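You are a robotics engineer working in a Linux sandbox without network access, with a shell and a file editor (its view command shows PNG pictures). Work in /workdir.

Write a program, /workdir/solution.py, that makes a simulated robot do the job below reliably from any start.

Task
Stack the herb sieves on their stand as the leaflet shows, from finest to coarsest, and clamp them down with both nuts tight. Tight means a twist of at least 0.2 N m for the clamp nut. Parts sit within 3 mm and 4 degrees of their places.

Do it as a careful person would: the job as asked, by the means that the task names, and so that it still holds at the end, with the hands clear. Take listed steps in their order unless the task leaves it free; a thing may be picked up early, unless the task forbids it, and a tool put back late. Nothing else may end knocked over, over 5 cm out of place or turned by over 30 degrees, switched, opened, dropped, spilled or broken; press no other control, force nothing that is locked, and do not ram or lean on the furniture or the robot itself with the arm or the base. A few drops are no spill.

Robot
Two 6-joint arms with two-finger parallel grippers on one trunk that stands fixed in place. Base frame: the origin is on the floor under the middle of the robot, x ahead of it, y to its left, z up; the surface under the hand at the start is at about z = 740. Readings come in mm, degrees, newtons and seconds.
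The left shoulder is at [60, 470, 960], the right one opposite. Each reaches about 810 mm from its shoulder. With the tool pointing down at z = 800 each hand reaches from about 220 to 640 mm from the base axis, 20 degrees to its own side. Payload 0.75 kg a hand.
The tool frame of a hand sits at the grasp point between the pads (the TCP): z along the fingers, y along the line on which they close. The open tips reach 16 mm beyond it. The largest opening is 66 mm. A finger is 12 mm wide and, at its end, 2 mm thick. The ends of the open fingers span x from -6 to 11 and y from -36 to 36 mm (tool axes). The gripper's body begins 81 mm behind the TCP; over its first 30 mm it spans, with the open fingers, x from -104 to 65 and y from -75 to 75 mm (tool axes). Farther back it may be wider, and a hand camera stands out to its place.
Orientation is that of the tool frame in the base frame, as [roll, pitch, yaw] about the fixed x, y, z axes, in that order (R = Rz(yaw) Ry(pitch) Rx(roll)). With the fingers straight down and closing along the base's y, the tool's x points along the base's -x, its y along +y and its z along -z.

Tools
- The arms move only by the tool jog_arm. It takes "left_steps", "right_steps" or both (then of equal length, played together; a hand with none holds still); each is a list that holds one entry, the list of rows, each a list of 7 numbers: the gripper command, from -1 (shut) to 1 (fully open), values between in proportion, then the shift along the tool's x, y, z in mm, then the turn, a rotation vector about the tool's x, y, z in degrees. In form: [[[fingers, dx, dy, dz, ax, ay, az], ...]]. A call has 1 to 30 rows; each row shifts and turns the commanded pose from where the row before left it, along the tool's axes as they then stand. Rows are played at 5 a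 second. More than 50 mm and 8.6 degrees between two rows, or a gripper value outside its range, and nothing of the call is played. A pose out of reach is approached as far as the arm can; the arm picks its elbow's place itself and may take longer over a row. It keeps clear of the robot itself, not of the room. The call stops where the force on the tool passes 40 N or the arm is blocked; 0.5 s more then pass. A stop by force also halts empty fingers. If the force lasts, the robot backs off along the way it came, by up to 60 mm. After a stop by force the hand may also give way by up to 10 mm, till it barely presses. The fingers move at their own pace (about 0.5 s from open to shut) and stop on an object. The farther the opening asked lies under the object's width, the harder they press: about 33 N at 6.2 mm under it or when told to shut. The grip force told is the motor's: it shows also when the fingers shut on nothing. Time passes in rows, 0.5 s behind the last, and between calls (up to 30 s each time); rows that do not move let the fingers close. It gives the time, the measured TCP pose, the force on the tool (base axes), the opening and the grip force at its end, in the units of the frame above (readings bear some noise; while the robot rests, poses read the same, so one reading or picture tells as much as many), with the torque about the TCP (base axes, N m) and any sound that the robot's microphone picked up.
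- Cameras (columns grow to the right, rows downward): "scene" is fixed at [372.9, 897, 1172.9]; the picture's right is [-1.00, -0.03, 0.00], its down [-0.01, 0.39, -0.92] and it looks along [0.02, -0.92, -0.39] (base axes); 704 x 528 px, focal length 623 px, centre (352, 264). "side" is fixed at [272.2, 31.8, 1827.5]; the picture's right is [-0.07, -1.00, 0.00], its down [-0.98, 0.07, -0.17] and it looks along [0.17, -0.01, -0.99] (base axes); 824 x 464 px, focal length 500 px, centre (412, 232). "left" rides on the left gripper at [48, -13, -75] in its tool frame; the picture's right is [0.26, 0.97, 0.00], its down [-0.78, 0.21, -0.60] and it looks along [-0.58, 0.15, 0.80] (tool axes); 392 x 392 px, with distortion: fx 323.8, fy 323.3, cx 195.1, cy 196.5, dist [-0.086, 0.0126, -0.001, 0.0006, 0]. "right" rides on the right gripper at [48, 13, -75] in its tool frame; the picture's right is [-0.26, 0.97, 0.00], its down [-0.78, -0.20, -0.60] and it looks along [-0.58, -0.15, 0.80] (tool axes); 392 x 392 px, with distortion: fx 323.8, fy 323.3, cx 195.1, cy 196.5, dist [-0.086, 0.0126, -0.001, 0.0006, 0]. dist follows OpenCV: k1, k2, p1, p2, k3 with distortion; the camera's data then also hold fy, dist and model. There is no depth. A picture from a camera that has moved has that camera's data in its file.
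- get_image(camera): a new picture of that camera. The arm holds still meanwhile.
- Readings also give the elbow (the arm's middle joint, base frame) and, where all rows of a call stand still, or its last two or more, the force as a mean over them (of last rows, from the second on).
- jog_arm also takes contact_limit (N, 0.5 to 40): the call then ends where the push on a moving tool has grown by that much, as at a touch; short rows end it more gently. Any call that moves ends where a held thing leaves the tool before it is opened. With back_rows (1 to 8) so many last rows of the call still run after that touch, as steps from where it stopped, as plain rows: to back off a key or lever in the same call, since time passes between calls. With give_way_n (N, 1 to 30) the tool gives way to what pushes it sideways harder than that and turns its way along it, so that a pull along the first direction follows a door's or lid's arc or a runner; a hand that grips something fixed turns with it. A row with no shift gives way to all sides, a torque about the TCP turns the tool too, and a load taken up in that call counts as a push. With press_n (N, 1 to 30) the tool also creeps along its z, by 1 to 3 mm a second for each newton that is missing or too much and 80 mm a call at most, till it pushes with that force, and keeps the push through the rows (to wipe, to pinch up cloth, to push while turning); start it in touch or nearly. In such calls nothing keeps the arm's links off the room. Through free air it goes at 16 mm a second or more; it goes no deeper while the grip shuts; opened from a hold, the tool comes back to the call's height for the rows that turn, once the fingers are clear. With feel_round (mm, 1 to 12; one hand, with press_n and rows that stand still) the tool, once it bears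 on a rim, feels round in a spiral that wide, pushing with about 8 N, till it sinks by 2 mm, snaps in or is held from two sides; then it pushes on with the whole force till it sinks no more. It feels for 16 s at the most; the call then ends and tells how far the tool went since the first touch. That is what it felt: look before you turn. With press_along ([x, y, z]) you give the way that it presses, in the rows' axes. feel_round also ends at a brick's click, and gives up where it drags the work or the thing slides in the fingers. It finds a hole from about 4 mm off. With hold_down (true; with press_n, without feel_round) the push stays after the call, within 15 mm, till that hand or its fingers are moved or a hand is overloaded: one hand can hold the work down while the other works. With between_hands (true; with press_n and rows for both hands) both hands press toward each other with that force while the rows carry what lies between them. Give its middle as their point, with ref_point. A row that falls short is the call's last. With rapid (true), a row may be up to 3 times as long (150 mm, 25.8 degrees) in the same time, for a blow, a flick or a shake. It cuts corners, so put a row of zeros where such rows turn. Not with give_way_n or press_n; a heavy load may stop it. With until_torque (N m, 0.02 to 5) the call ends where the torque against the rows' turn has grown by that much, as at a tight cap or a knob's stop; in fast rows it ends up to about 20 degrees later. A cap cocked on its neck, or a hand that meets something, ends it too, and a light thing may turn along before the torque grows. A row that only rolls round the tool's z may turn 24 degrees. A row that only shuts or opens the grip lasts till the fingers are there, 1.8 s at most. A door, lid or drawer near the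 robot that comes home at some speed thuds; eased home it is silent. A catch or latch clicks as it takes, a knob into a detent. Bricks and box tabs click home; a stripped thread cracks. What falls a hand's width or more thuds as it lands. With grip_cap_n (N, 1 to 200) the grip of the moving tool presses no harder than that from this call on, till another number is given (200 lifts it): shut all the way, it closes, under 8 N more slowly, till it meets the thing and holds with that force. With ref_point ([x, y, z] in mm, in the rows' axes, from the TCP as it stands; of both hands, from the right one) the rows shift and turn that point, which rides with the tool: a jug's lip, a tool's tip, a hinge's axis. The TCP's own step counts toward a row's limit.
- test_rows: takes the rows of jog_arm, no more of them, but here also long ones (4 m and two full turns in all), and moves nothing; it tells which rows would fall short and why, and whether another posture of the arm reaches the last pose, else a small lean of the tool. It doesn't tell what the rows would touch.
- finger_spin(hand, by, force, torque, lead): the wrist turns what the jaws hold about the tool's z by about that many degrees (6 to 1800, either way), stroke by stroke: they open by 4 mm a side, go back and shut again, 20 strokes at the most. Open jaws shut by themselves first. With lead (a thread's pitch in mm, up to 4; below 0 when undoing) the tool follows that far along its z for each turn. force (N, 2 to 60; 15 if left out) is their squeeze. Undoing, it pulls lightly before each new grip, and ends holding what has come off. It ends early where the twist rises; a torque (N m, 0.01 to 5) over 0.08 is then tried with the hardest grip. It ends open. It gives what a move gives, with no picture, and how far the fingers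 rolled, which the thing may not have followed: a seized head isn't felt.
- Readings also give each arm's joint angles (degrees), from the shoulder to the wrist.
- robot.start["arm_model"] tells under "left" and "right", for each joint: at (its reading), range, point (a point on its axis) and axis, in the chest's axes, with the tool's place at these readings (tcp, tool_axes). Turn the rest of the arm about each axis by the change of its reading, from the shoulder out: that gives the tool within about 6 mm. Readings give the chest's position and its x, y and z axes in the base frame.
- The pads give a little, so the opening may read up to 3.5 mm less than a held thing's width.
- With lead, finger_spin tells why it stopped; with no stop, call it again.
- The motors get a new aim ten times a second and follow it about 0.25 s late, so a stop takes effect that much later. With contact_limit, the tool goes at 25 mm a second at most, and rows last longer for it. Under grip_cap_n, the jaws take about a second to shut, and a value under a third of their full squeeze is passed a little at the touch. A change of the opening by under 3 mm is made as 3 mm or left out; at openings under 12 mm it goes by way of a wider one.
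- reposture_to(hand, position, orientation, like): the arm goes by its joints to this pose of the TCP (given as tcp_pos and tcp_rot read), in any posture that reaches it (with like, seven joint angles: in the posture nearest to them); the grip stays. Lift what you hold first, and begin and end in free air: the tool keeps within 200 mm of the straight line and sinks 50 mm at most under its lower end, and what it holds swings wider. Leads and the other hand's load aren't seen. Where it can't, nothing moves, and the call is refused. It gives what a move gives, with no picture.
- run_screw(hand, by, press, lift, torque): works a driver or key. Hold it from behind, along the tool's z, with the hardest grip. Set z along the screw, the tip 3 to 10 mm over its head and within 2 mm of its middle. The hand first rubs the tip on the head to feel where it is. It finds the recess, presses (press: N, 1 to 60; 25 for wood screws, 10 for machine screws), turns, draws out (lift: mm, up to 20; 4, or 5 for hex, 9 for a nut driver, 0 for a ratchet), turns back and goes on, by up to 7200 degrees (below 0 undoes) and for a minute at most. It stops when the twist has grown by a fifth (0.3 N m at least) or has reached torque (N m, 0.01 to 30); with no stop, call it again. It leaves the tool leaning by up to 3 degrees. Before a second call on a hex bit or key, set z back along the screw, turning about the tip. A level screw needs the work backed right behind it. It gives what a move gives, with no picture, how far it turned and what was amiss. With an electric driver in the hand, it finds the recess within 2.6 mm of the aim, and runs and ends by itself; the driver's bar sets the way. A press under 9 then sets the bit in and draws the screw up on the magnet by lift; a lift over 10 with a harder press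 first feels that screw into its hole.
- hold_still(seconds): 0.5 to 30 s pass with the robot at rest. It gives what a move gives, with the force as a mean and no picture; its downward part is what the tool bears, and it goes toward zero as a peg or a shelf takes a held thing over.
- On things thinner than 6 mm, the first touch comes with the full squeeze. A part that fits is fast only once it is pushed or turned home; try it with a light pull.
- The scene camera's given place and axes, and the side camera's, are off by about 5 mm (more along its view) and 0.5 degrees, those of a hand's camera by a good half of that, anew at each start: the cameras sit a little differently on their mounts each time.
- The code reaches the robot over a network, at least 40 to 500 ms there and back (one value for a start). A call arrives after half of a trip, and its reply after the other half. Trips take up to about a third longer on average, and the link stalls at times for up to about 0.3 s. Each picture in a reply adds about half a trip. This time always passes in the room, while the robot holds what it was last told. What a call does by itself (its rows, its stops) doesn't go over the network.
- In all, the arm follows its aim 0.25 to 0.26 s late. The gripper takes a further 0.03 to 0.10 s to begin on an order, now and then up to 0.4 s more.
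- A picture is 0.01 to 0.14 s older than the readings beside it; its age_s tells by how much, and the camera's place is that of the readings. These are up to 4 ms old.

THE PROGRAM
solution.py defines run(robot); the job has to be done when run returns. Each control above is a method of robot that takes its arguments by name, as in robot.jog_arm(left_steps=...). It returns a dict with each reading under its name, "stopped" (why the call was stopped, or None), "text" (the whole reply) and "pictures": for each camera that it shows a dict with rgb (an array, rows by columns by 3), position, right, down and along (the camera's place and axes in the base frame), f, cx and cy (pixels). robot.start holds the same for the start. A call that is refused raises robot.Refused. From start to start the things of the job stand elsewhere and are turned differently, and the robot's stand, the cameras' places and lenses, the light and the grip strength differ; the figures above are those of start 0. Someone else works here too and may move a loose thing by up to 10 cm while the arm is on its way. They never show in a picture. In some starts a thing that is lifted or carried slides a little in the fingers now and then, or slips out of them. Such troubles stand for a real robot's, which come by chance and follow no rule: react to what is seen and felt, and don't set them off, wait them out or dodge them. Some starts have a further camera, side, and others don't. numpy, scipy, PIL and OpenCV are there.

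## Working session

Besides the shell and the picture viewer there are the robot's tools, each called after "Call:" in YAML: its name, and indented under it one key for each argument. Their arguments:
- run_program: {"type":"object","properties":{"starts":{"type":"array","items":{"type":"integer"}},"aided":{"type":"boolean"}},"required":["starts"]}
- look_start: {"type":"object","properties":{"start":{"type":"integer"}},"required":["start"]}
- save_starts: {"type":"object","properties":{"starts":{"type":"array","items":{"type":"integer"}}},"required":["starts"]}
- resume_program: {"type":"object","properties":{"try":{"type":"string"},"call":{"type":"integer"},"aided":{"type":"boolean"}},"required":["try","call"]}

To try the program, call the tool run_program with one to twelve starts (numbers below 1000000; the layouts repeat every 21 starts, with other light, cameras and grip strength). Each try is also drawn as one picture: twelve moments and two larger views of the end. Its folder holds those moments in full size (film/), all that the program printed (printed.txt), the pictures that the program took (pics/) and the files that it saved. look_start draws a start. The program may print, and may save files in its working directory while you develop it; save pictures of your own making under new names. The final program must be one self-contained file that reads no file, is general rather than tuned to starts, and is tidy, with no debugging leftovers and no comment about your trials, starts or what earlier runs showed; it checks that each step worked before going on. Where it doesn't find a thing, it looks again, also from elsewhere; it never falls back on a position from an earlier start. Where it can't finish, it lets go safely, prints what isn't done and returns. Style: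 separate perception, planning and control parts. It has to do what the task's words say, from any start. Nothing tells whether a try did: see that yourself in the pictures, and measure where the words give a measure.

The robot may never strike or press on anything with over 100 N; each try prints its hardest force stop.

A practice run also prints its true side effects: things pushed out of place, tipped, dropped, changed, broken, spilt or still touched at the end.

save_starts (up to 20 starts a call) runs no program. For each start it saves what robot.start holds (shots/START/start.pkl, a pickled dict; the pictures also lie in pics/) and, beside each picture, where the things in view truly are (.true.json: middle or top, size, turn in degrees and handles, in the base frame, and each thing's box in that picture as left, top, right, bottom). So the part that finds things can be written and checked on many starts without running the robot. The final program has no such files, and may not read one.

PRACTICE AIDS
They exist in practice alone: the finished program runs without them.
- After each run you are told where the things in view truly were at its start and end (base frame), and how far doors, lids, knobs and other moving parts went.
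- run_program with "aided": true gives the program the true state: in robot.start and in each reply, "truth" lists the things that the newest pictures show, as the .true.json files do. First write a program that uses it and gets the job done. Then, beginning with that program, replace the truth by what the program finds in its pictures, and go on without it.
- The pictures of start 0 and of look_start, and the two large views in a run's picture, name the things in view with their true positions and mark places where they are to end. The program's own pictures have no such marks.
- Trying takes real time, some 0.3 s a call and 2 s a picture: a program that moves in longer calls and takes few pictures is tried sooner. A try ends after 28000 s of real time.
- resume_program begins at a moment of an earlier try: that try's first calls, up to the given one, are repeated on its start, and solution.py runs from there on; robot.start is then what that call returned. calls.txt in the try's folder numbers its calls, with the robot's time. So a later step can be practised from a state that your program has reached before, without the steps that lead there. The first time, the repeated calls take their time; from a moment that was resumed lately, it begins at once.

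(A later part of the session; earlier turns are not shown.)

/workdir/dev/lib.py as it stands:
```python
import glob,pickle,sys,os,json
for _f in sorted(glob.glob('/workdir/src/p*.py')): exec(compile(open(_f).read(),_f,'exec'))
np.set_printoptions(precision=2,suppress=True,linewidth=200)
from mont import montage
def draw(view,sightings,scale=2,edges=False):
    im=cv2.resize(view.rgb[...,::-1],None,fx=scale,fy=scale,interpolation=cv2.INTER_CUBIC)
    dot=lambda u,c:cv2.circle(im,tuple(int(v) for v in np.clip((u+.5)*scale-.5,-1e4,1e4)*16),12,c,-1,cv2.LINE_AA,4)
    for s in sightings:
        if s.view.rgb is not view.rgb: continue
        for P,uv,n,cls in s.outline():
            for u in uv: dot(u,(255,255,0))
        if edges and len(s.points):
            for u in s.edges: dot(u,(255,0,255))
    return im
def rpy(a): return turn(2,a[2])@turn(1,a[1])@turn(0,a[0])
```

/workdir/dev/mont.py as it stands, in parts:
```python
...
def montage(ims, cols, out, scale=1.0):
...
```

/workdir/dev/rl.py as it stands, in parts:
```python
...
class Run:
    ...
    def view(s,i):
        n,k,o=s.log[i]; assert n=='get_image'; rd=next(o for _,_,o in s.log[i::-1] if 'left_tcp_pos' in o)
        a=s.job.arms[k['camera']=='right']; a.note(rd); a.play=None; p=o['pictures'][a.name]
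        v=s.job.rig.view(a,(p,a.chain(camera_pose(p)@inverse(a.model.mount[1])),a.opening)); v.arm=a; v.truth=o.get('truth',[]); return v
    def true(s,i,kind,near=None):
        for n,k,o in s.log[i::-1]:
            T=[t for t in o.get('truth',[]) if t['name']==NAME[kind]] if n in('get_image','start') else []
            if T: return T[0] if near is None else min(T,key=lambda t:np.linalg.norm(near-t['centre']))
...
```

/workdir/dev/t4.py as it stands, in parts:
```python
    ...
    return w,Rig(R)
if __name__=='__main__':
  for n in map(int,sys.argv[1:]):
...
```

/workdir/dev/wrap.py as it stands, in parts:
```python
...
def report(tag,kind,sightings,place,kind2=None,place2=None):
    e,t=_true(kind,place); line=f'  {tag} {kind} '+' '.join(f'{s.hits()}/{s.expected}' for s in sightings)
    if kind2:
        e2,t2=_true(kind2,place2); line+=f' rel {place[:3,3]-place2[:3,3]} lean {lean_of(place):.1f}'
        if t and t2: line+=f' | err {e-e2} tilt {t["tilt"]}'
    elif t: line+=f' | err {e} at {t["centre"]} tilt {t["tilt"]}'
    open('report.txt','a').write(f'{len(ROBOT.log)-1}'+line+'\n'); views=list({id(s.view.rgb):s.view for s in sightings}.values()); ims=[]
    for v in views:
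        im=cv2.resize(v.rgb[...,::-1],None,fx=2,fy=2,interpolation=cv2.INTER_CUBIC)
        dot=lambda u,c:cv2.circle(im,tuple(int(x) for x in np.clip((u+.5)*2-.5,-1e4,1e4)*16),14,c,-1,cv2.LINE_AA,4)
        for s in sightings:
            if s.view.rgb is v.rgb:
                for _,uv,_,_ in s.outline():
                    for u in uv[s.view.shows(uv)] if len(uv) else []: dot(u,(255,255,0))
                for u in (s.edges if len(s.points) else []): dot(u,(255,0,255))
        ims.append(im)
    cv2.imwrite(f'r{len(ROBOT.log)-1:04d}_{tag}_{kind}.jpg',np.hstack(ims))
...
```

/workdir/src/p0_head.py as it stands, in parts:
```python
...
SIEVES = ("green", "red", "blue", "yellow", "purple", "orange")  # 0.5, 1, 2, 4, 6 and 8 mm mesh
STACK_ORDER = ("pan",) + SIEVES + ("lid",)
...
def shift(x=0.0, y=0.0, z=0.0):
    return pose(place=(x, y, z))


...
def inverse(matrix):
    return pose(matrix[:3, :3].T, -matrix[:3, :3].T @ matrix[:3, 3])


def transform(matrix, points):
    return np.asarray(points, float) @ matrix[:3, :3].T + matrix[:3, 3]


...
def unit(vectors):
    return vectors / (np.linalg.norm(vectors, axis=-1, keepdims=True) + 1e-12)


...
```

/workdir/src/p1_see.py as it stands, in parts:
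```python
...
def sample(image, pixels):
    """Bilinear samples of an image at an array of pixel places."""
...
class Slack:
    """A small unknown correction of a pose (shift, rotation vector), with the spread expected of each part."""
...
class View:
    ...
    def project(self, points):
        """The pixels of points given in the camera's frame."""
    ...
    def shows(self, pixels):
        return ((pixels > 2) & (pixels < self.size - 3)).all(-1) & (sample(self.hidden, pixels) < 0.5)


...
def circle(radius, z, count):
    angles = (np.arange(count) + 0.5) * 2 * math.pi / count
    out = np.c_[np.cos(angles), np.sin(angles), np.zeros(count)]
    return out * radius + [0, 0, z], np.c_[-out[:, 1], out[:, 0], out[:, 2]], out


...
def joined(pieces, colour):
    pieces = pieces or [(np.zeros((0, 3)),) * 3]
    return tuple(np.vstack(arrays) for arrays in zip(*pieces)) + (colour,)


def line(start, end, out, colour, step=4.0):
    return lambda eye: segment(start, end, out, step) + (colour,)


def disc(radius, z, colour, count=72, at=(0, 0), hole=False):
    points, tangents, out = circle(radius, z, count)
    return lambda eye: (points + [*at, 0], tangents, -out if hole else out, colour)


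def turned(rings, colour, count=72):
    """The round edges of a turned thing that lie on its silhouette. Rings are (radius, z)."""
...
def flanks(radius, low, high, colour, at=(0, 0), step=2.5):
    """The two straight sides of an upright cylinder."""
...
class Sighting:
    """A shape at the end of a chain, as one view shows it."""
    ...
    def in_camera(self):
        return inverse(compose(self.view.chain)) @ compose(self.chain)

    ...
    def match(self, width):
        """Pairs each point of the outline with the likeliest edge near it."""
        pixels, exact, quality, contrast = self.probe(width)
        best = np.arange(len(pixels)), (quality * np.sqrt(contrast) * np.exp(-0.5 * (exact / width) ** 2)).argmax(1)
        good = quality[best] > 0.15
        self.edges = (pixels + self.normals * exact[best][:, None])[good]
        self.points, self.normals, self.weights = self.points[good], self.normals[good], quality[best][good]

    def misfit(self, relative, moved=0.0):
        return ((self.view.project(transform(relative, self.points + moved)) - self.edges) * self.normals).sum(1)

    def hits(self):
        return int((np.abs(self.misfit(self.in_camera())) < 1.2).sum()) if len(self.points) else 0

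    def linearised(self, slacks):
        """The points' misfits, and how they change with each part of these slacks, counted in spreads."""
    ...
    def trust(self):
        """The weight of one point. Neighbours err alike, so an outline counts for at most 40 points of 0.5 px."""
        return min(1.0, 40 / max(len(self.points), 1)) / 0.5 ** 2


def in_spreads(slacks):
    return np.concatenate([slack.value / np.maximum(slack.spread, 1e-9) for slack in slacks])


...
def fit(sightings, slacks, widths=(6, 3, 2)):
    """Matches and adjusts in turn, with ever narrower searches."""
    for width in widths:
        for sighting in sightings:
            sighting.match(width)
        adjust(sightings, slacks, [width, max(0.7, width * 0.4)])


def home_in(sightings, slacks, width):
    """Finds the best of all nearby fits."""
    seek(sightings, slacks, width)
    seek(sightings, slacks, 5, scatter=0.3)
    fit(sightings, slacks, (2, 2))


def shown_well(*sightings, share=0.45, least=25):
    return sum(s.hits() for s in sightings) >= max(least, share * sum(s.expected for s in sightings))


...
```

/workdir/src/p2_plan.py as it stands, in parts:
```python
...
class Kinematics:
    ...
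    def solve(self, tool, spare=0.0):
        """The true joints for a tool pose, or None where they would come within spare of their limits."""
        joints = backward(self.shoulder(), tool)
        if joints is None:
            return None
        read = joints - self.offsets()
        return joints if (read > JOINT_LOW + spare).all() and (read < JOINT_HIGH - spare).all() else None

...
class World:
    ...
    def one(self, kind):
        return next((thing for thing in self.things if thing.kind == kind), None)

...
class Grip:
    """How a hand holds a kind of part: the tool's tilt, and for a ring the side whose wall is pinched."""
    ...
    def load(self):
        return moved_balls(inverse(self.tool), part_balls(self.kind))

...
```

View /workdir/start0/pics/000_scene.png

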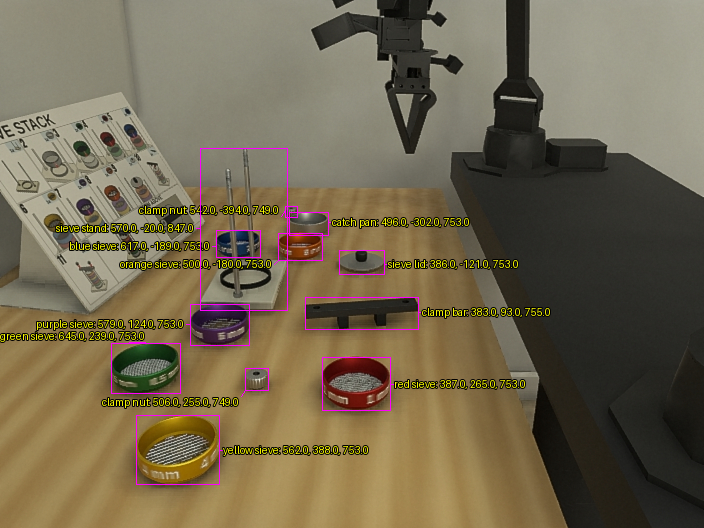

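View /workdir/runs/014_start0/r0114_held_red.jpg

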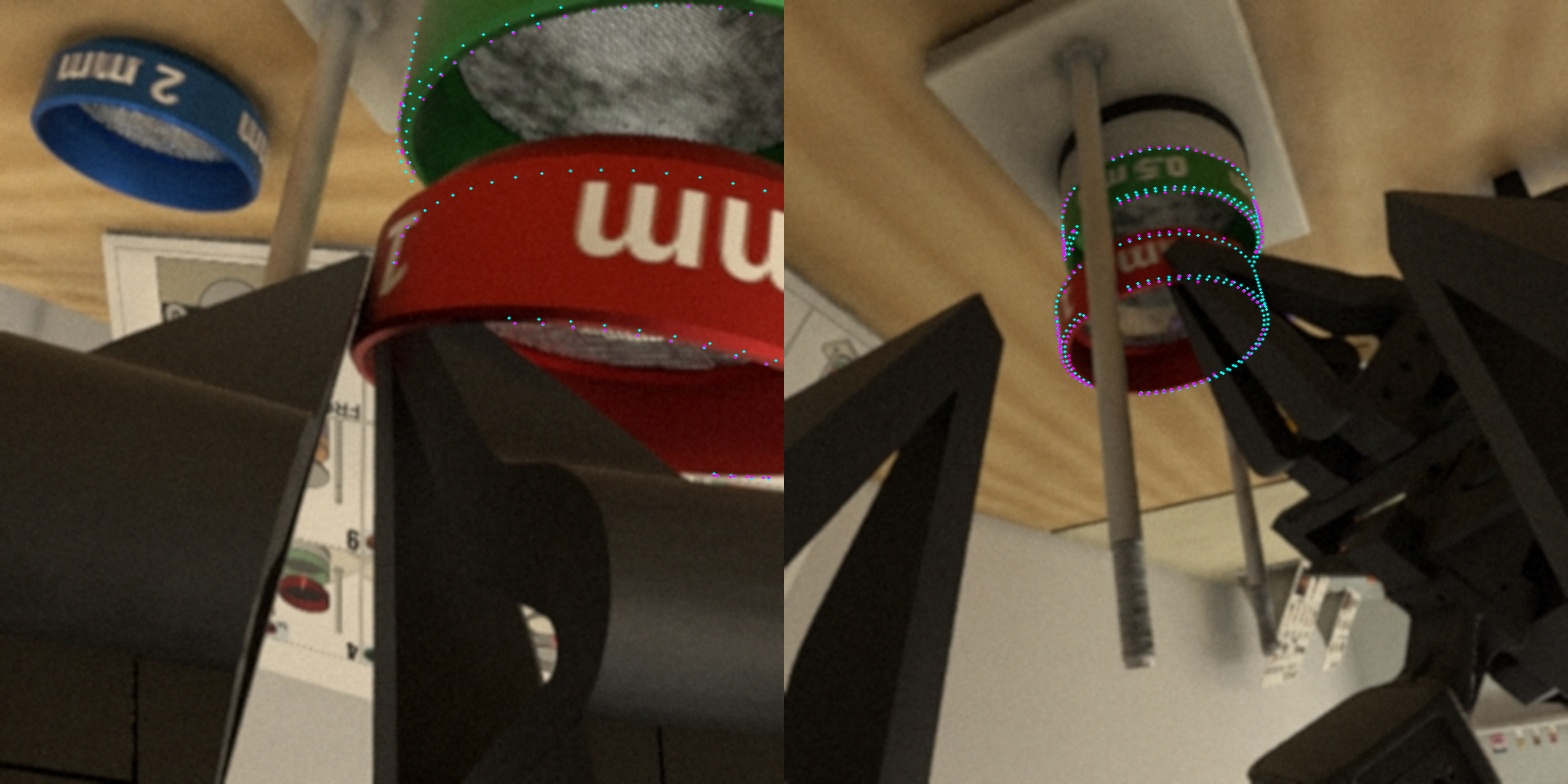

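```bash
cd /workdir && cat runs/014_start2/report.txt runs/014_start5/report.txt runs/014_start9/report.txt | cut -c1-130; cat runs/014_start5/printed.txt; ls runs/014_start5/pics | head -80 | tr '\n' ' '
```

```text
54  confirm pan 77/91 | err [-5.4 -0.2 -0. ] at [324.0, -124.0, 753.0] tilt 0
65  top stand 167/185 | err [-4.8  2.4 -1. ] at [520.0, 80.0, 847.0] tilt 0
69  held pan 35/49 123/151 21/28 121/133 rel [ 0.2  1.4 40.1] lean 0.6 | err [-1.1 -1.8  1.1] tilt 1
73  held pan 34/46 120/156 25/36 104/135 rel [-0.7 -2.3 20.6] lean 0.6 | err [-0.8 -3.2  1.6] tilt 0
77  top pan 137/159 | err [-6.8  1.3 -0.4] at [521.0, 80.0, 772.0] tilt 0
80  confirm green 113/157 | err [-6.3  0.3  1.1] at [320.0, 238.0, 753.0] tilt 0
91  top pan 143/173 | err [-5.8  3.  -1.1] at [521.0, 80.0, 772.0] tilt 0
95  held green 29/47 95/174 39/61 91/118 rel [-0.9  0.9 40. ] lean 0.6 | err [ 0.2 -1.1  1. ] tilt 0
102  held green 31/48 107/173 15/34 38/41 rel [ 0.3 -1.1 20.1] lean 1.0 | err [-0.8 -0.9  1.1] tilt 0
106  top green 120/174 | err [-5.3  1.9 -0.5] at [519.0, 81.0, 791.0] tilt 0
110  confirm red 112/156 | err [-6.3  1.1  0.7] at [412.0, 426.0, 753.0] tilt 0
121  top green 119/173 | err [-5.4  1.4 -0.4] at [519.0, 81.0, 791.0] tilt 0
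126  held red 27/49 97/176 25/43 72/122 rel [ 5.7  4.6 37.9] lean 0.6 | err [-0.3  0.7  0.9] tilt 1
134  held red 24/49 112/175 14/24 24/39 rel [ 0.6 -0.5 19.4] lean 0.3 | err [-0.5 -0.4  0.4] tilt 0
138  top red 123/172 | err [-4.9  3.4 -1.6] at [518.0, 81.0, 810.0] tilt 0
141  confirm blue 50/74 | err [-5.   0.4  0.1] at [434.0, -393.0, 753.0] tilt 0
151  top red 108/158 | err [-5.3  0.7 -1. ] at [518.0, 81.0, 810.0] tilt 0
155  held blue 17/37 62/166 13/34 70/101 rel [ 4.2  2.2 38.2] lean 2.4 | err [-0.2  0.6  0.2] tilt 3
167  held blue 25/37 50/159 17/17 28/36 rel [-0.4 -0.6 21.1] lean 1.9 | err [-0.8 -0.8  0. ] tilt 3
171  top blue 92/158 | err [-4.7 -0.3 -1.9] at [518.0, 81.0, 829.0] tilt 0
174  confirm yellow 78/138 | err [-5.   1.6 -0.9] at [641.0, 330.0, 753.0] tilt 0
185  top blue 93/162 | err [-3.4  6.6 -2.6] at [518.0, 81.0, 829.0] tilt 0
190  held yellow 27/42 68/168 10/66 39/106 rel [ 0.1 -5.1 39. ] lean 0.3 | err [-1.9 -5.1  2. ] tilt 1
194  held yellow 25/41 63/168 14/66 24/55 rel [ 2.1  0.6 28.1] lean 3.7 | err [-1.5 -3.   4.1] tilt 4
197  held yellow 27/42 71/166 23/88 58/123 rel [ 2.2  0.5 48.2] lean 2.4 | err [-1.9 -3.   3.2] tilt 3
208  held yellow 26/42 78/165 5/21 10/34 rel [-1.  -0.8 21.5] lean 0.2 | err [-1.  -1.8  2.5] tilt 1
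211  held yellow 27/42 72/166 22/72 53/119 rel [-0.8 -1.4 44.7] lean 0.3 | err [-0.7 -1.4  1.7] tilt 1
217  held yellow 26/42 77/165 4/21 9/36 rel [-0.8 -0.9 21.6] lean 0.6 | err [-2.  -0.8  1.6] tilt 1
49  confirm pan 140/156 | err [-7.  -5.  -1.1] at [405.0, -459.0, 753.0] tilt 0
57  top stand 180/189 | err [-4.2 -5.   0.8] at [520.0, -170.0, 847.0] tilt 0
62  held pan 45/45 110/170 29/29 134/138 rel [ 0.5 -4.9 38.1] lean 3.0 | err [-0.5 -1.2  0.1] tilt 4
69  held pan 42/44 108/170 32/32 125/132 rel [ 1.7  0.7 22.1] lean 2.8 | err [-0.4 -1.  -0.9] tilt 3
72  held pan 45/45 110/170 35/35 133/137 rel [ 1.3 -1.2 37.3] lean 0.3 | err [-0.4 -1.6 -0.7] tilt 1
81  held pan 46/46 104/170 31/31 124/133 rel [ 0.4  0.4 18.8] lean 0.4 | err [-0.4 -1.  -0.2] tilt 0
85  top pan 130/169 | err [-2.8 -5.8 -0.4] at [520.0, -169.0, 772.0] tilt 0
88  confirm green 112/156 | err [-5.2 -5.   0.5] at [387.0, -208.0, 753.0] tilt 0
101  top pan 136/172 | err [-2.9 -6.2  0.1] at [520.0, -169.0, 772.0] tilt 0
105  held green 24/43 88/168 21/21 87/111 rel [-0.5 -2.9 34.1] lean 1.7 | err [-0.6 -0.5  0.1] tilt 2
110  held green 28/43 98/172 22/22 35/38 rel [ 1.   0.1 19.9] lean 0.7 | err [-0.2 -0.   0.9] tilt 0
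114  top green 95/170 | err [-3.1 -8.   0.1] at [521.0, -169.0, 791.0] tilt 0
117  confirm red 52/87 | err [ 1.7 -5.4  0.6] at [446.0, 274.0, 753.0] tilt 0
136  confirm red 76/136 | err [-1.2 -4.7  0. ] at [404.0, -87.0, 753.0] tilt 0
146  top green 94/168 | err [-2.9 -8.6  0.1] at [521.0, -169.0, 791.0] tilt 0
150  held red 25/43 91/171 23/69 52/118 rel [-1.4  0.2 39.2] lean 0.2 | err [0.6 1.2 1.2] tilt 0
158  held red 20/43 104/169 8/19 25/38 rel [ 0.9 -0.4 20.1] lean 0.7 | err [-0.3 -0.4  1.1] tilt 1
162  top red 107/171 | err [-3.4 -8.8 -1.1] at [521.0, -171.0, 810.0] tilt 0
166  confirm blue 100/151 | err [-6.5 -7.  -1.3] at [620.0, -418.0, 753.0] tilt 0
175  top red 104/172 | err [-3.5 -8.3 -0.5] at [521.0, -171.0, 810.0] tilt 0
181  held blue 26/47 99/173 24/78 65/112 rel [ 1.9  1.  34.9] lean 0.8 | err [0.7 1.  0.9] tilt 1
189  held blue 23/47 97/173 6/18 29/42 rel [ 0.  -1.4 20.4] lean 0.5 | err [-0.1 -0.4  1.4] tilt 0
193  top blue 93/172 | err [ -2.1 -10.2  -2. ] at [520.0, -172.0, 829.0] tilt 0
198  confirm yellow 12/64 | err [-52.6  11.3  -0.2] at [531.0, 104.0, 753.0] tilt 0
53  confirm pan 51/55 | err [ 3.3  0.1 -0.2] at [497.0, -246.0, 753.0] tilt 0
60  top stand 185/188 | err [1.6 1.1 0.8] at [520.0, 30.0, 847.0] tilt 0
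65  held pan 28/29 97/168 20/24 111/132 rel [ 1.5  1.6 38.3] lean 0.7 | err [-2.5 -1.4 -0.7] tilt 3
71  held pan 27/27 108/169 15/27 104/130 rel [ 0.7  1.3 24.7] lean 2.6 | err [-4.9 -0.8 -0.4] tilt 5
74  held pan 28/29 96/168 21/26 131/136 rel [ 1.9  0.7 46. ] lean 2.0 | err [-4.5 -2.  -0.1] tilt 5
80  held pan 26/28 105/168 15/26 107/132 rel [ 2.2  1.6 25. ] lean 1.9 | err [-4.2 -1.7 -1. ] tilt 4
83  held pan 28/29 95/169 23/27 132/137 rel [ 3.   1.5 45.9] lean 1.1 | err [-3.1 -2.2 -0.1] tilt 4
91  held pan 25/28 102/168 16/28 107/131 rel [ 0.8  0.7 23.5] lean 2.6 | err [-1.4 -1.1 -1.5] tilt 5
cp 46
things gre red blu yel pur ora pan lid bar nut nut sta [array([-0.7,  0.2,  0.1,  0.1, -0.1, -2.5]), array([ 0.9,  0.1,  0.3, -4.4, -0.1, -0.8])]
pan right 0 -1
   off [ 2.   0.6  3.7  1.5 -2.3 -0.1] 2.8
   off [ 0.4  0.5  0.4  0.4 -0.1 -0.1] 0.5
cp 85
green right 0 -1
   off [ 0.8 -0.3  1.6  0.3 -0.7  0.2] 1.5
cp 114
red right 0 -1
   off [ 0.4 -0.6  1.8  0.1 -0.7  0. ] 1.6
cp 162
blue right 0 -1
   off [ 0.1 -1.   2.  -0.  -0.5  0.1] 1.8
cp 193
yellow right 46 1
Traceback (most recent call last):
  File "solution.py", line 1602, in run
    try: _run(ROBOT)
         ~~~~^^^^^^^
  File "solution.py", line 1580, in run
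    job.add(kind)
    ~~~~~~~^^^^^^
  File "solution.py", line 1573, in add
    self.take(thing, move)
    ~~~~~~~~~^^^^^^^^^^^^^
  File "solution.py", line 1429, in take
    raise Failure(f"the {thing.kind} has moved")
<run_path>.Failure: the yellow has moved

calls 201 pics 61 cpu 56
000_left.json 000_left.png 000_right.json 000_right.png 000_scene.json 000_scene.png 000_side.json 000_side.png 002_left.json 002_left.png 003_right.json 003_right.png 006_left.json 006_left.png 007_right.json 007_right.png 009_left.json 009_left.png 010_right.json 010_right.png 013_left.json 013_left.png 014_right.json 014_right.png 016_left.json 016_left.png 017_right.json 017_right.png 020_left.json 020_left.png 021_right.json 021_right.png 024_left.json 024_left.png 025_right.json 025_right.png 027_left.json 027_left.png 028_right.json 028_right.png 032_left.json 032_left.png 035_left.json 035_left.png 039_left.json 039_left.png 041_left.json 041_left.png 045_right.json 045_right.png 048_right.json 048_right.png 050_right.json 050_right.png 053_right.json 053_right.png 055_right.json 055_right.png 061_right.json 061_right.png 071_left.json 071_left.png 076_right.json 076_right.png 077_left.json 077_left.png 084_right.json 084_right.png 085_left.json 085_left.png 087_right.json 087_right.png 088_left.json 088_left.png 097_right.json 097_right.png 098_left.json 098_left.png 103_left.json 103_left.png 
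```

```bash
cd /workdir && cat > dev/z1.py <<'E'
from rl import *
R5=Run('014_start5'); R2=Run('014_start2'); R9=Run('014_start9')
im=lambda R,i:R.log[i][2]['pictures'][R.log[i][1]['camera']]['rgb'][...,::-1]
g=lambda a:(255*(a/255.)**0.7).astype(np.uint8)
montage([g(im(R5,104)),g(im(R5,149)),g(im(R2,189)),g(im(R9,64))],2,'/workdir/v/a.png',1.9)
E
cd dev && python3 z1.py
```

```text
(no output)
```

View /workdir/v/a.png

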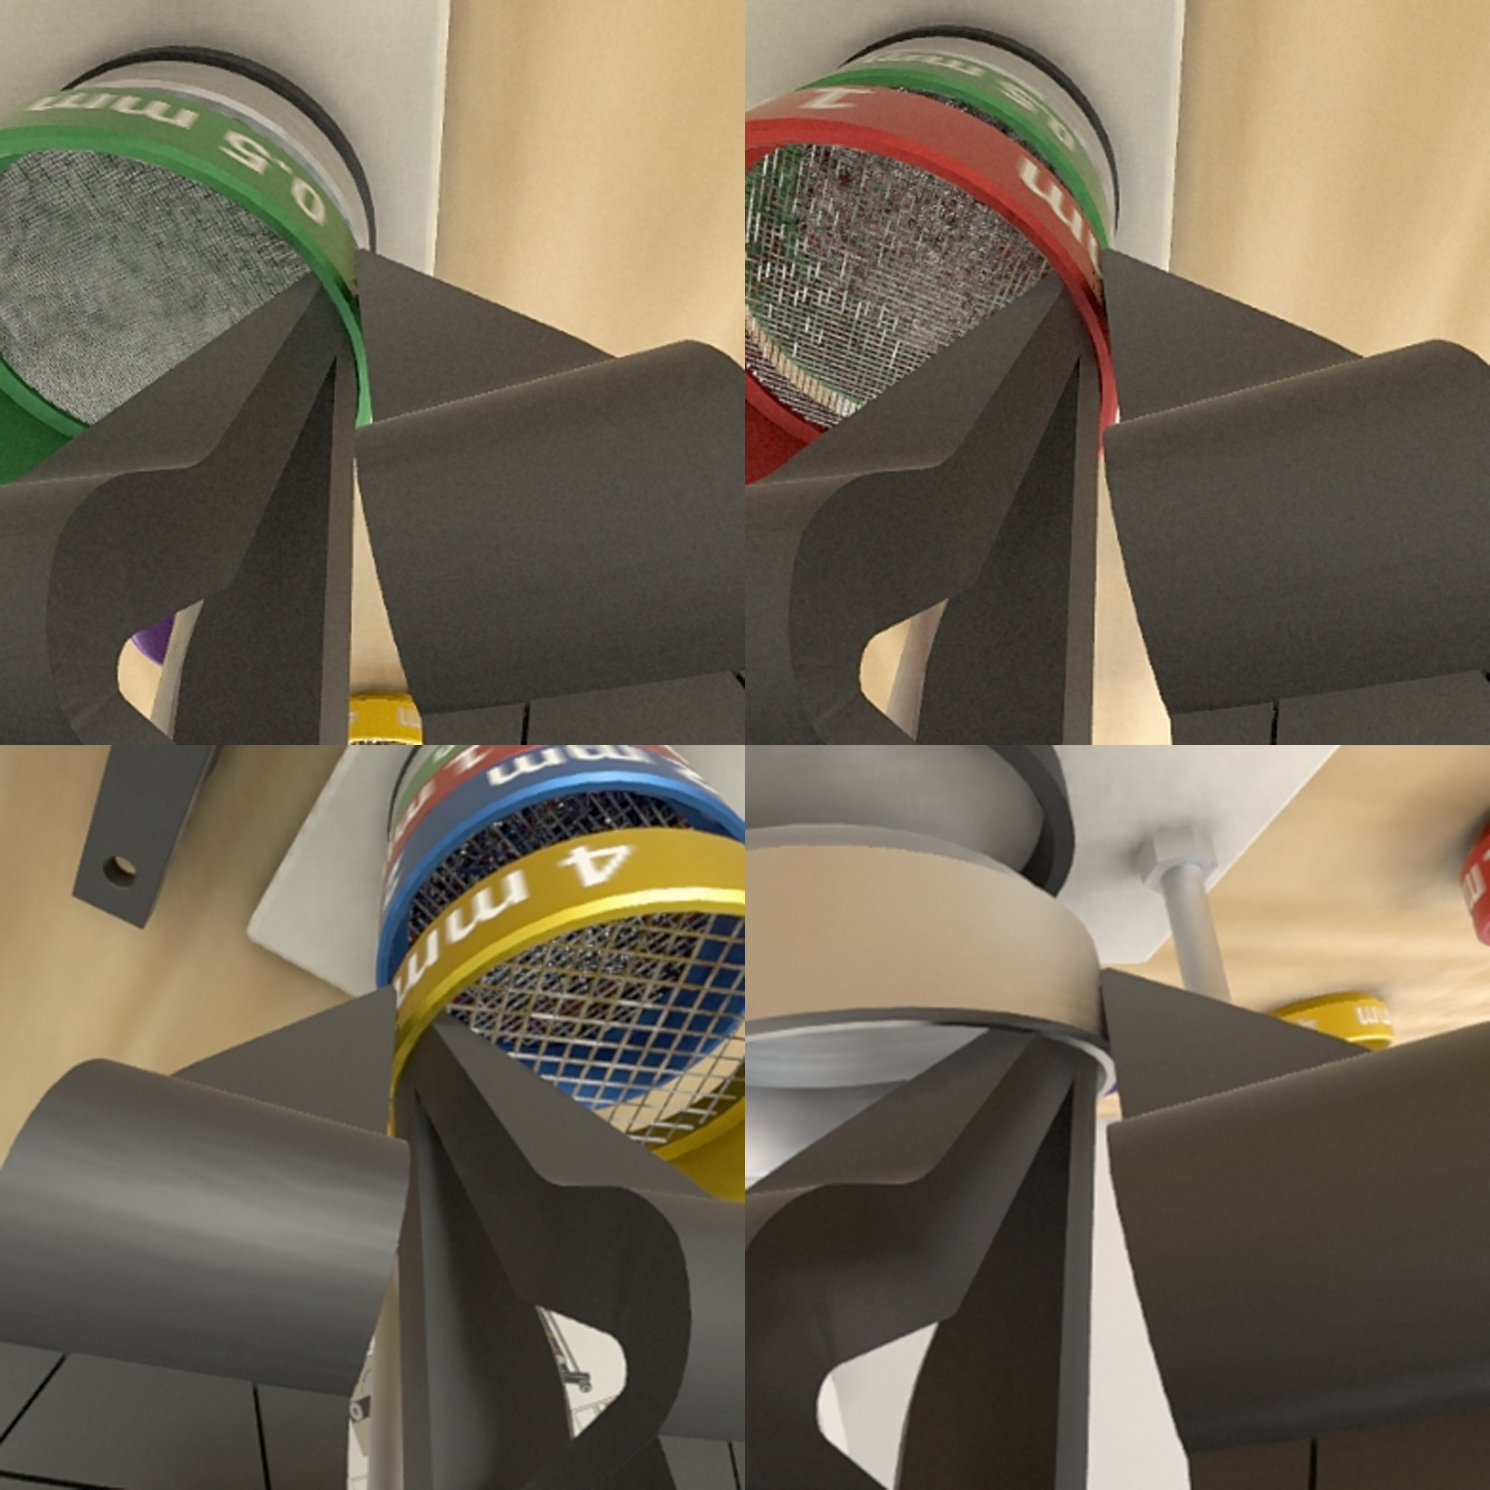

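```bash
cd /workdir && python3 - <<'E'
import json
for t in json.load(open('shots/0/pics/000_scene.true.json')): print(t)
E
cat > dev/z2.py <<'E'
from rl import *
import re
def grips(R):
    g={}
    for l in open(R.dir+'/printed.txt'):
        m=re.match(r'(\w+) (left|right) (\d+) (-?\d)$',l.strip())
        if m: g[m[1]]=Grip(m[1],int(m[3]),int(m[4]))
    return g
def cases():
    for run in('014_start0','014_start2','014_start5','014_start9'):
        R=Run(run); G=grips(R)
        for i,tag,kind in R.reports:
            if tag=='held': yield R,i,kind,G[kind]
def hough(S,rs,zs,acc,cnt):
    rel=S.in_camera(); v=S.view; eye=inverse(rel)[:3,3]
    P,T,O=circle(1,0,120)
    for o,t in zip(O,T):
        pts=rs[None,:,None]*o+zs[:,None,None]*np.array([0,0,1.])
        uv=v.project(transform(rel,pts)); u2=v.project(transform(rel,pts+.1*t)); n=unit((u2-uv)[...,::-1]*[-1,1])
        a,b=sample(v.linear,uv+.5*n),sample(v.linear,uv-.5*n)
        e=np.minimum(np.linalg.norm(a-b,axis=-1)/(np.linalg.norm(a+b,axis=-1)/2+.02),.35)
        ok=v.shows(uv); near=int((eye-o*39)@o>0)
        acc[near]+=e*ok; cnt[near]+=ok
if __name__=='__main__':
    rs=np.arange(31,42,.1); zs=np.arange(-3,29,.1); acc=np.zeros((2,2,len(zs),len(rs))); cnt=acc+1e-9
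    OUT,IN,TOP,LOW=eval(sys.argv[1])
    for R,i,kind,g in cases():
        own,w=R.view(i-1),R.view(i); sl=Slack(2.5,.7,2.5,2,5,2); c=kind if kind!='pan' else None
        shape=[turned([(39,TOP),(OUT,26),(39,LOW),(35.6,1.5),(34.1,0)],c,144),flanks(39,8,24,c,step=1.5),disc(IN[0],IN[1],None,144)]
        S=[Sighting(v,shape,own.hand+[sl,inverse(g.tool)]) for v in(own,w)]; slacks=[sl,own.hand[-2],w.hand[-2]]
        home_in(S,slacks,20)
        print(kind,[f'{s.hits()}/{s.expected}' for s in S],end=' ')
        if kind!='pan' and S[0].hits()>.6*S[0].expected: hough(S[0],rs,zs,acc[0],cnt[0]); hough(S[1],rs,zs,acc[1],cnt[1])
    ims=[]
    for a in (acc/cnt).reshape(4,len(zs),len(rs)):
        im=cv2.applyColorMap(cv2.resize((a[::-1]/a.max()*255).astype(np.uint8),None,fx=3,fy=3),cv2.COLORMAP_JET)
        for r in range(32,42,2): cv2.line(im,(int((r-31)*30+1),0),(int((r-31)*30+1),2000),(255,255,255),1); cv2.putText(im,str(r),(int((r-31)*30+3),14),0,.45,(255,255,255))
        for z in range(-2,29,2): y=int((28.9-z)*30+1); cv2.line(im,(0,y),(2000,y),(255,255,255),1); cv2.putText(im,str(z),(2,y-2),0,.45,(255,255,255))
        ims.append(im)
    montage(ims,4,'/workdir/v/a.png',1)
E
cd dev && time python3 z2.py "38.2,(36.2,24.8),25.2,7"
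```

```text
time_s
things
pan ['63/77', '180/308'] pan ['57/76', '194/308'] green ['73/93', '143/308'] green ['54/88', '150/308'] red ['57/78', '134/308'] red ['38/77', '136/308'] red ['62/84', '142/308'] red ['47/78', '145/308'] red ['55/79', '146/308'] red ['39/80', '156/308'] pan ['51/65', '217/308'] pan ['54/73', '164/308'] green ['58/65', '192/308'] green ['60/65', '151/308'] red ['43/66', '188/308'] red ['40/64', '163/308'] blue ['47/63', '126/308'] blue ['25/57', '110/308'] yellow ['56/62', '158/308'] yellow ['52/59', '135/308'] yellow ['54/61', '163/308'] yellow ['54/61', '133/308'] yellow ['55/61', '162/308'] yellow ['54/61', '139/308'] pan ['63/63', '220/308'] pan ['61/62', '198/308'] pan ['62/63', '221/308'] pan ['60/63', '213/308'] green ['50/63', '185/308'] green ['53/63', '152/308'] red ['44/61', '198/308'] red ['40/62', '146/308'] blue ['36/65', '189/308'] blue ['26/65', '142/308'] pan ['41/46', '201/308'] pan ['41/47', '202/308'] pan ['45/49', '200/308'] pan ['40/47', '186/308'] pan ['42/48', '199/308'] pan ['41/48', '199/308'] 
real	1m4.539s
user	1m11.363s
sys	0m1.028s
```

View /workdir/v/a.png

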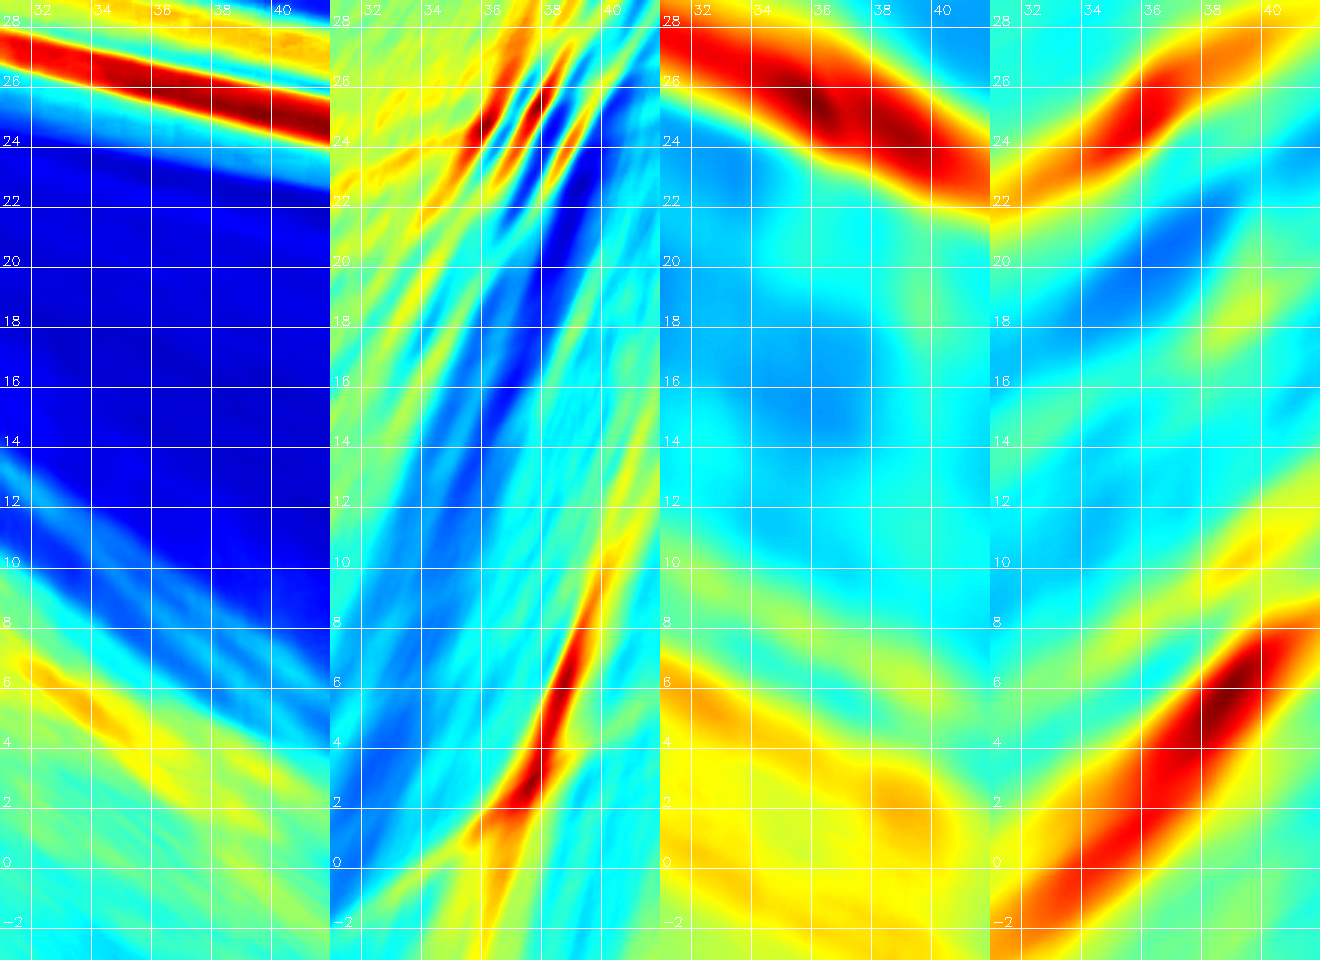

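```bash
cd /workdir && cat > dev/z3.py <<'E'
from z2 import *
# profile corners (r,z): crest, outer top, wall bottom, skirt corner, skirt bottom, inner
C=np.array([(37.8,26),(39,24.8),(39,7),(35.6,1.5),(34.1,0),(36.2,24.8),(37.4,26)],float)
def far_arc(radius,z,colour,count=72):
    P,T,O=circle(radius,z,count)
    def piece(eye):
        f=((eye-P)*O).sum(1)<0
        return P[f],T[f],O[f],colour
    return piece
def inner(C,count):
    """near inner rim: the occluding one"""
    rings=[tuple(C[5]),tuple(C[6])]
    def piece(eye):
        out=[]
        for r,z in rings:
            P,T,O=circle(r,z,count); a=unit(np.cross(T,P-eye)); a*=-np.sign((a*O).sum(1))[:,None]
            ok=((eye-P)*O).sum(1)>0
            for r2,z2 in rings: ok&=(a*O).sum(1)*(r2-r)+a[:,2]*(z2-z)<1e-6
            out.append((P[ok],T[ok],a[ok]))
        return joined(out,None)
    return piece
def shape(c,skirt=True):
    prof=[tuple(x) for x in C[:5 if skirt else 3]]
    return [turned(prof,c,144),flanks(39,8,24,c,step=1.5),inner(C,144)]
cs=[]
for run in('014_start0','014_start2','014_start5','014_start9'):
    R=Run(run); G=grips(R)
    for i,tag,kind in R.reports:
        if kind not in SIEVES: continue
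        t=R.true(i,kind); gauge=mid('stand',R.job.world.one('stand').place)-R.true(i,'stand')['centre']; gauge[2]=0
        if tag=='held':
            if t['centre'][2]<R.true(i,STACK_ORDER[STACK_ORDER.index(kind)-1])['centre'][2]+30: continue
            own,w=R.view(i-1),R.view(i); sl=Slack(2.5,.7,2.5,2,5,2); ch=own.hand+[sl,inverse(G[kind].tool)]
            cs.append((kind,True,[own,w],ch,[sl,own.hand[-2],w.hand[-2]],20))
        else:
            v=R.view(i); sl=Slack(3,3,1,.2,.2,0); ch=[shift(*(t['centre']+gauge-[0,0,13])),sl]
            cs.append((kind,tag=='confirm',[v],ch,[sl,v.hand[-2]],16))
for it in range(5):
    N=np.zeros((C.size,C.size)); b=np.zeros(C.size); tot=[0,0]; cnt=np.zeros(len(C),int)
    for kind,sk,views,ch,slacks,wd in cs:
        S=[Sighting(v,shape(kind,sk),ch) for v in views]
        home_in(S,slacks,wd) if it==0 else fit(S,slacks,(2,2))
        if not shown_well(*S): continue
        n=6*len(slacks); A=np.zeros((n+C.size,)*2); A[:n,:n]=np.eye(n); g=np.r_[in_spreads(slacks),np.zeros(C.size)]
        for s in S:
            m,J=s.linearised(slacks); rel=s.in_camera(); o=unit(s.points*[1,1,0]); K=np.zeros((len(m),C.size))
            dr,dz=(s.misfit(rel,.01*o)-m)*100,(s.misfit(rel,np.array([0,0,.01]))-m)*100
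            rz=np.c_[np.hypot(*s.points[:,:2].T),s.points[:,2]]
            for k,c in enumerate(C):
                on=np.abs(rz-c).max(1)<1e-6; K[on,2*k]=dr[on]; K[on,2*k+1]=dz[on]; cnt[k]+=on.sum()
            J=np.c_[J,K]; w=s.trust()*s.weights/(1+(m/.9)**2)**2; A+=J.T@(J*w[:,None]); g+=J.T@(w*m); tot[0]+=s.hits(); tot[1]+=s.expected
        X=np.linalg.solve(A[:n,:n],A[:n,n:]); N+=A[n:,n:]-A[n:,:n]@X; b+=g[n:]-X.T@g[:n]
    sp=np.full(C.shape,.5); sp[0,1]=sp[6,1]=sp[4,1]=sp[1,0]=sp[2,0]=1e-3
    P=N+np.diag(sp.ravel()**-2.); C+=-np.linalg.solve(P,b).reshape(-1,2)
    print(tot,C.round(2).tolist())
print(cnt,np.sqrt(np.diag(np.linalg.inv(P))))
E
cd dev && time python3 z3.py; python3 - <<'E'
import json
for t in json.load(open('/workdir/shots/0/pics/000_scene.true.json'))['things']: print({k:v for k,v in t.items() if k!='box'})
E
```

```text
[5923, 8289] [[38.09, 26.0], [39.0, 25.07], [39.0, 7.0], [35.28, 1.4], [33.88, 0.0], [36.3, 25.28], [37.08, 26.0]]
[5923, 8286] [[38.24, 26.0], [39.0, 25.21], [39.0, 7.02], [35.04, 1.36], [33.7, 0.0], [36.39, 25.6], [36.88, 26.0]]
[5947, 8282] [[38.31, 26.0], [39.0, 25.24], [39.0, 7.02], [34.83, 1.28], [33.6, 0.0], [36.46, 25.81], [36.81, 26.0]]
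[5967, 8285] [[38.33, 26.0], [39.0, 25.27], [39.0, 7.02], [34.72, 1.24], [33.53, 0.0], [36.51, 25.9], [36.67, 26.0]]
[5967, 8283] [[38.35, 26.0], [39.0, 25.29], [39.0, 7.03], [34.64, 1.19], [33.49, 0.0], [36.53, 25.97], [36.6, 26.0]]
[1342  857  919   80  509 1675  527] [0.12 0.   0.   0.11 0.   0.1  0.31 0.36 0.11 0.   0.04 0.1  0.17 0.  ]
{'name': 'catch pan', 'centre': [496.0, -302.0, 753.0], 'size': [80.0, 80.0, 26.0], 'yaw': 66.0, 'tilt': 0, 'foot_top_z': [740.0, 766.0]}
{'name': 'green sieve', 'centre': [645.0, 239.0, 753.0], 'size': [80.0, 80.0, 26.0], 'yaw': 104.0, 'tilt': 0, 'foot_top_z': [740.0, 766.0]}
{'name': 'red sieve', 'centre': [387.0, 265.0, 753.0], 'size': [80.0, 80.0, 26.0], 'yaw': 95.0, 'tilt': 0, 'foot_top_z': [740.0, 766.0]}
{'name': 'blue sieve', 'centre': [617.0, -189.0, 753.0], 'size': [80.0, 80.0, 26.0], 'yaw': -161.0, 'tilt': 0, 'foot_top_z': [740.0, 766.0]}
{'name': 'yellow sieve', 'centre': [562.0, 388.0, 753.0], 'size': [80.0, 80.0, 26.0], 'yaw': -147.0, 'tilt': 0, 'foot_top_z': [740.0, 766.0]}
{'name': 'purple sieve', 'centre': [579.0, 124.0, 753.0], 'size': [80.0, 80.0, 26.0], 'yaw': -97.0, 'tilt': 0, 'foot_top_z': [740.0, 766.0]}
{'name': 'orange sieve', 'centre': [500.0, -180.0, 753.0], 'size': [80.0, 80.0, 26.0], 'yaw': -90.0, 'tilt': 0, 'foot_top_z': [740.0, 766.0]}
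{'name': 'sieve lid', 'centre': [386.0, -121.0, 753.0], 'size': [79.0, 79.0, 27.0], 'yaw': 40.0, 'tilt': 0, 'foot_top_z': [740.0, 767.0]}
{'name': 'clamp bar', 'centre': [383.0, 93.0, 755.0], 'size': [160.0, 24.0, 31.0], 'yaw': -170.0, 'tilt': 0, 'foot_top_z': [740.0, 771.0]}
{'name': 'clamp nut', 'centre': [506.0, 255.0, 749.0], 'size': [27.0, 25.0, 18.0], 'yaw': -75.0, 'tilt': 0, 'foot_top_z': [740.0, 758.0]}
{'name': 'clamp nut', 'centre': [542.0, -394.0, 749.0], 'size': [27.0, 25.0, 18.0], 'yaw': -166.0, 'tilt': 0, 'foot_top_z': [740.0, 758.0]}
{'name': 'sieve stand', 'centre': [570.0, -20.0, 847.0], 'size': [164.0, 110.0, 214.0], 'yaw': -90.0, 'tilt': 0, 'foot_top_z': [740.0, 954.0]}
real	0m11.057s
user	0m15.533s
sys	0m0.643s
```

```bash
cd /workdir && cat > dev/z1.py <<'E'
from rl import *
R5=Run('014_start5'); R2=Run('014_start2'); R9=Run('014_start9'); R0=Run('014_start0')
im=lambda R,i:R.log[i][2]['pictures'][R.log[i][1]['camera']]['rgb'][...,::-1]
montage([im(R5,57),im(R2,185),im(R9,60),im(R5,181)],2,'/workdir/v/a.png',1.8)
E
cd dev && python3 z1.py
```

```text
(no output)
```

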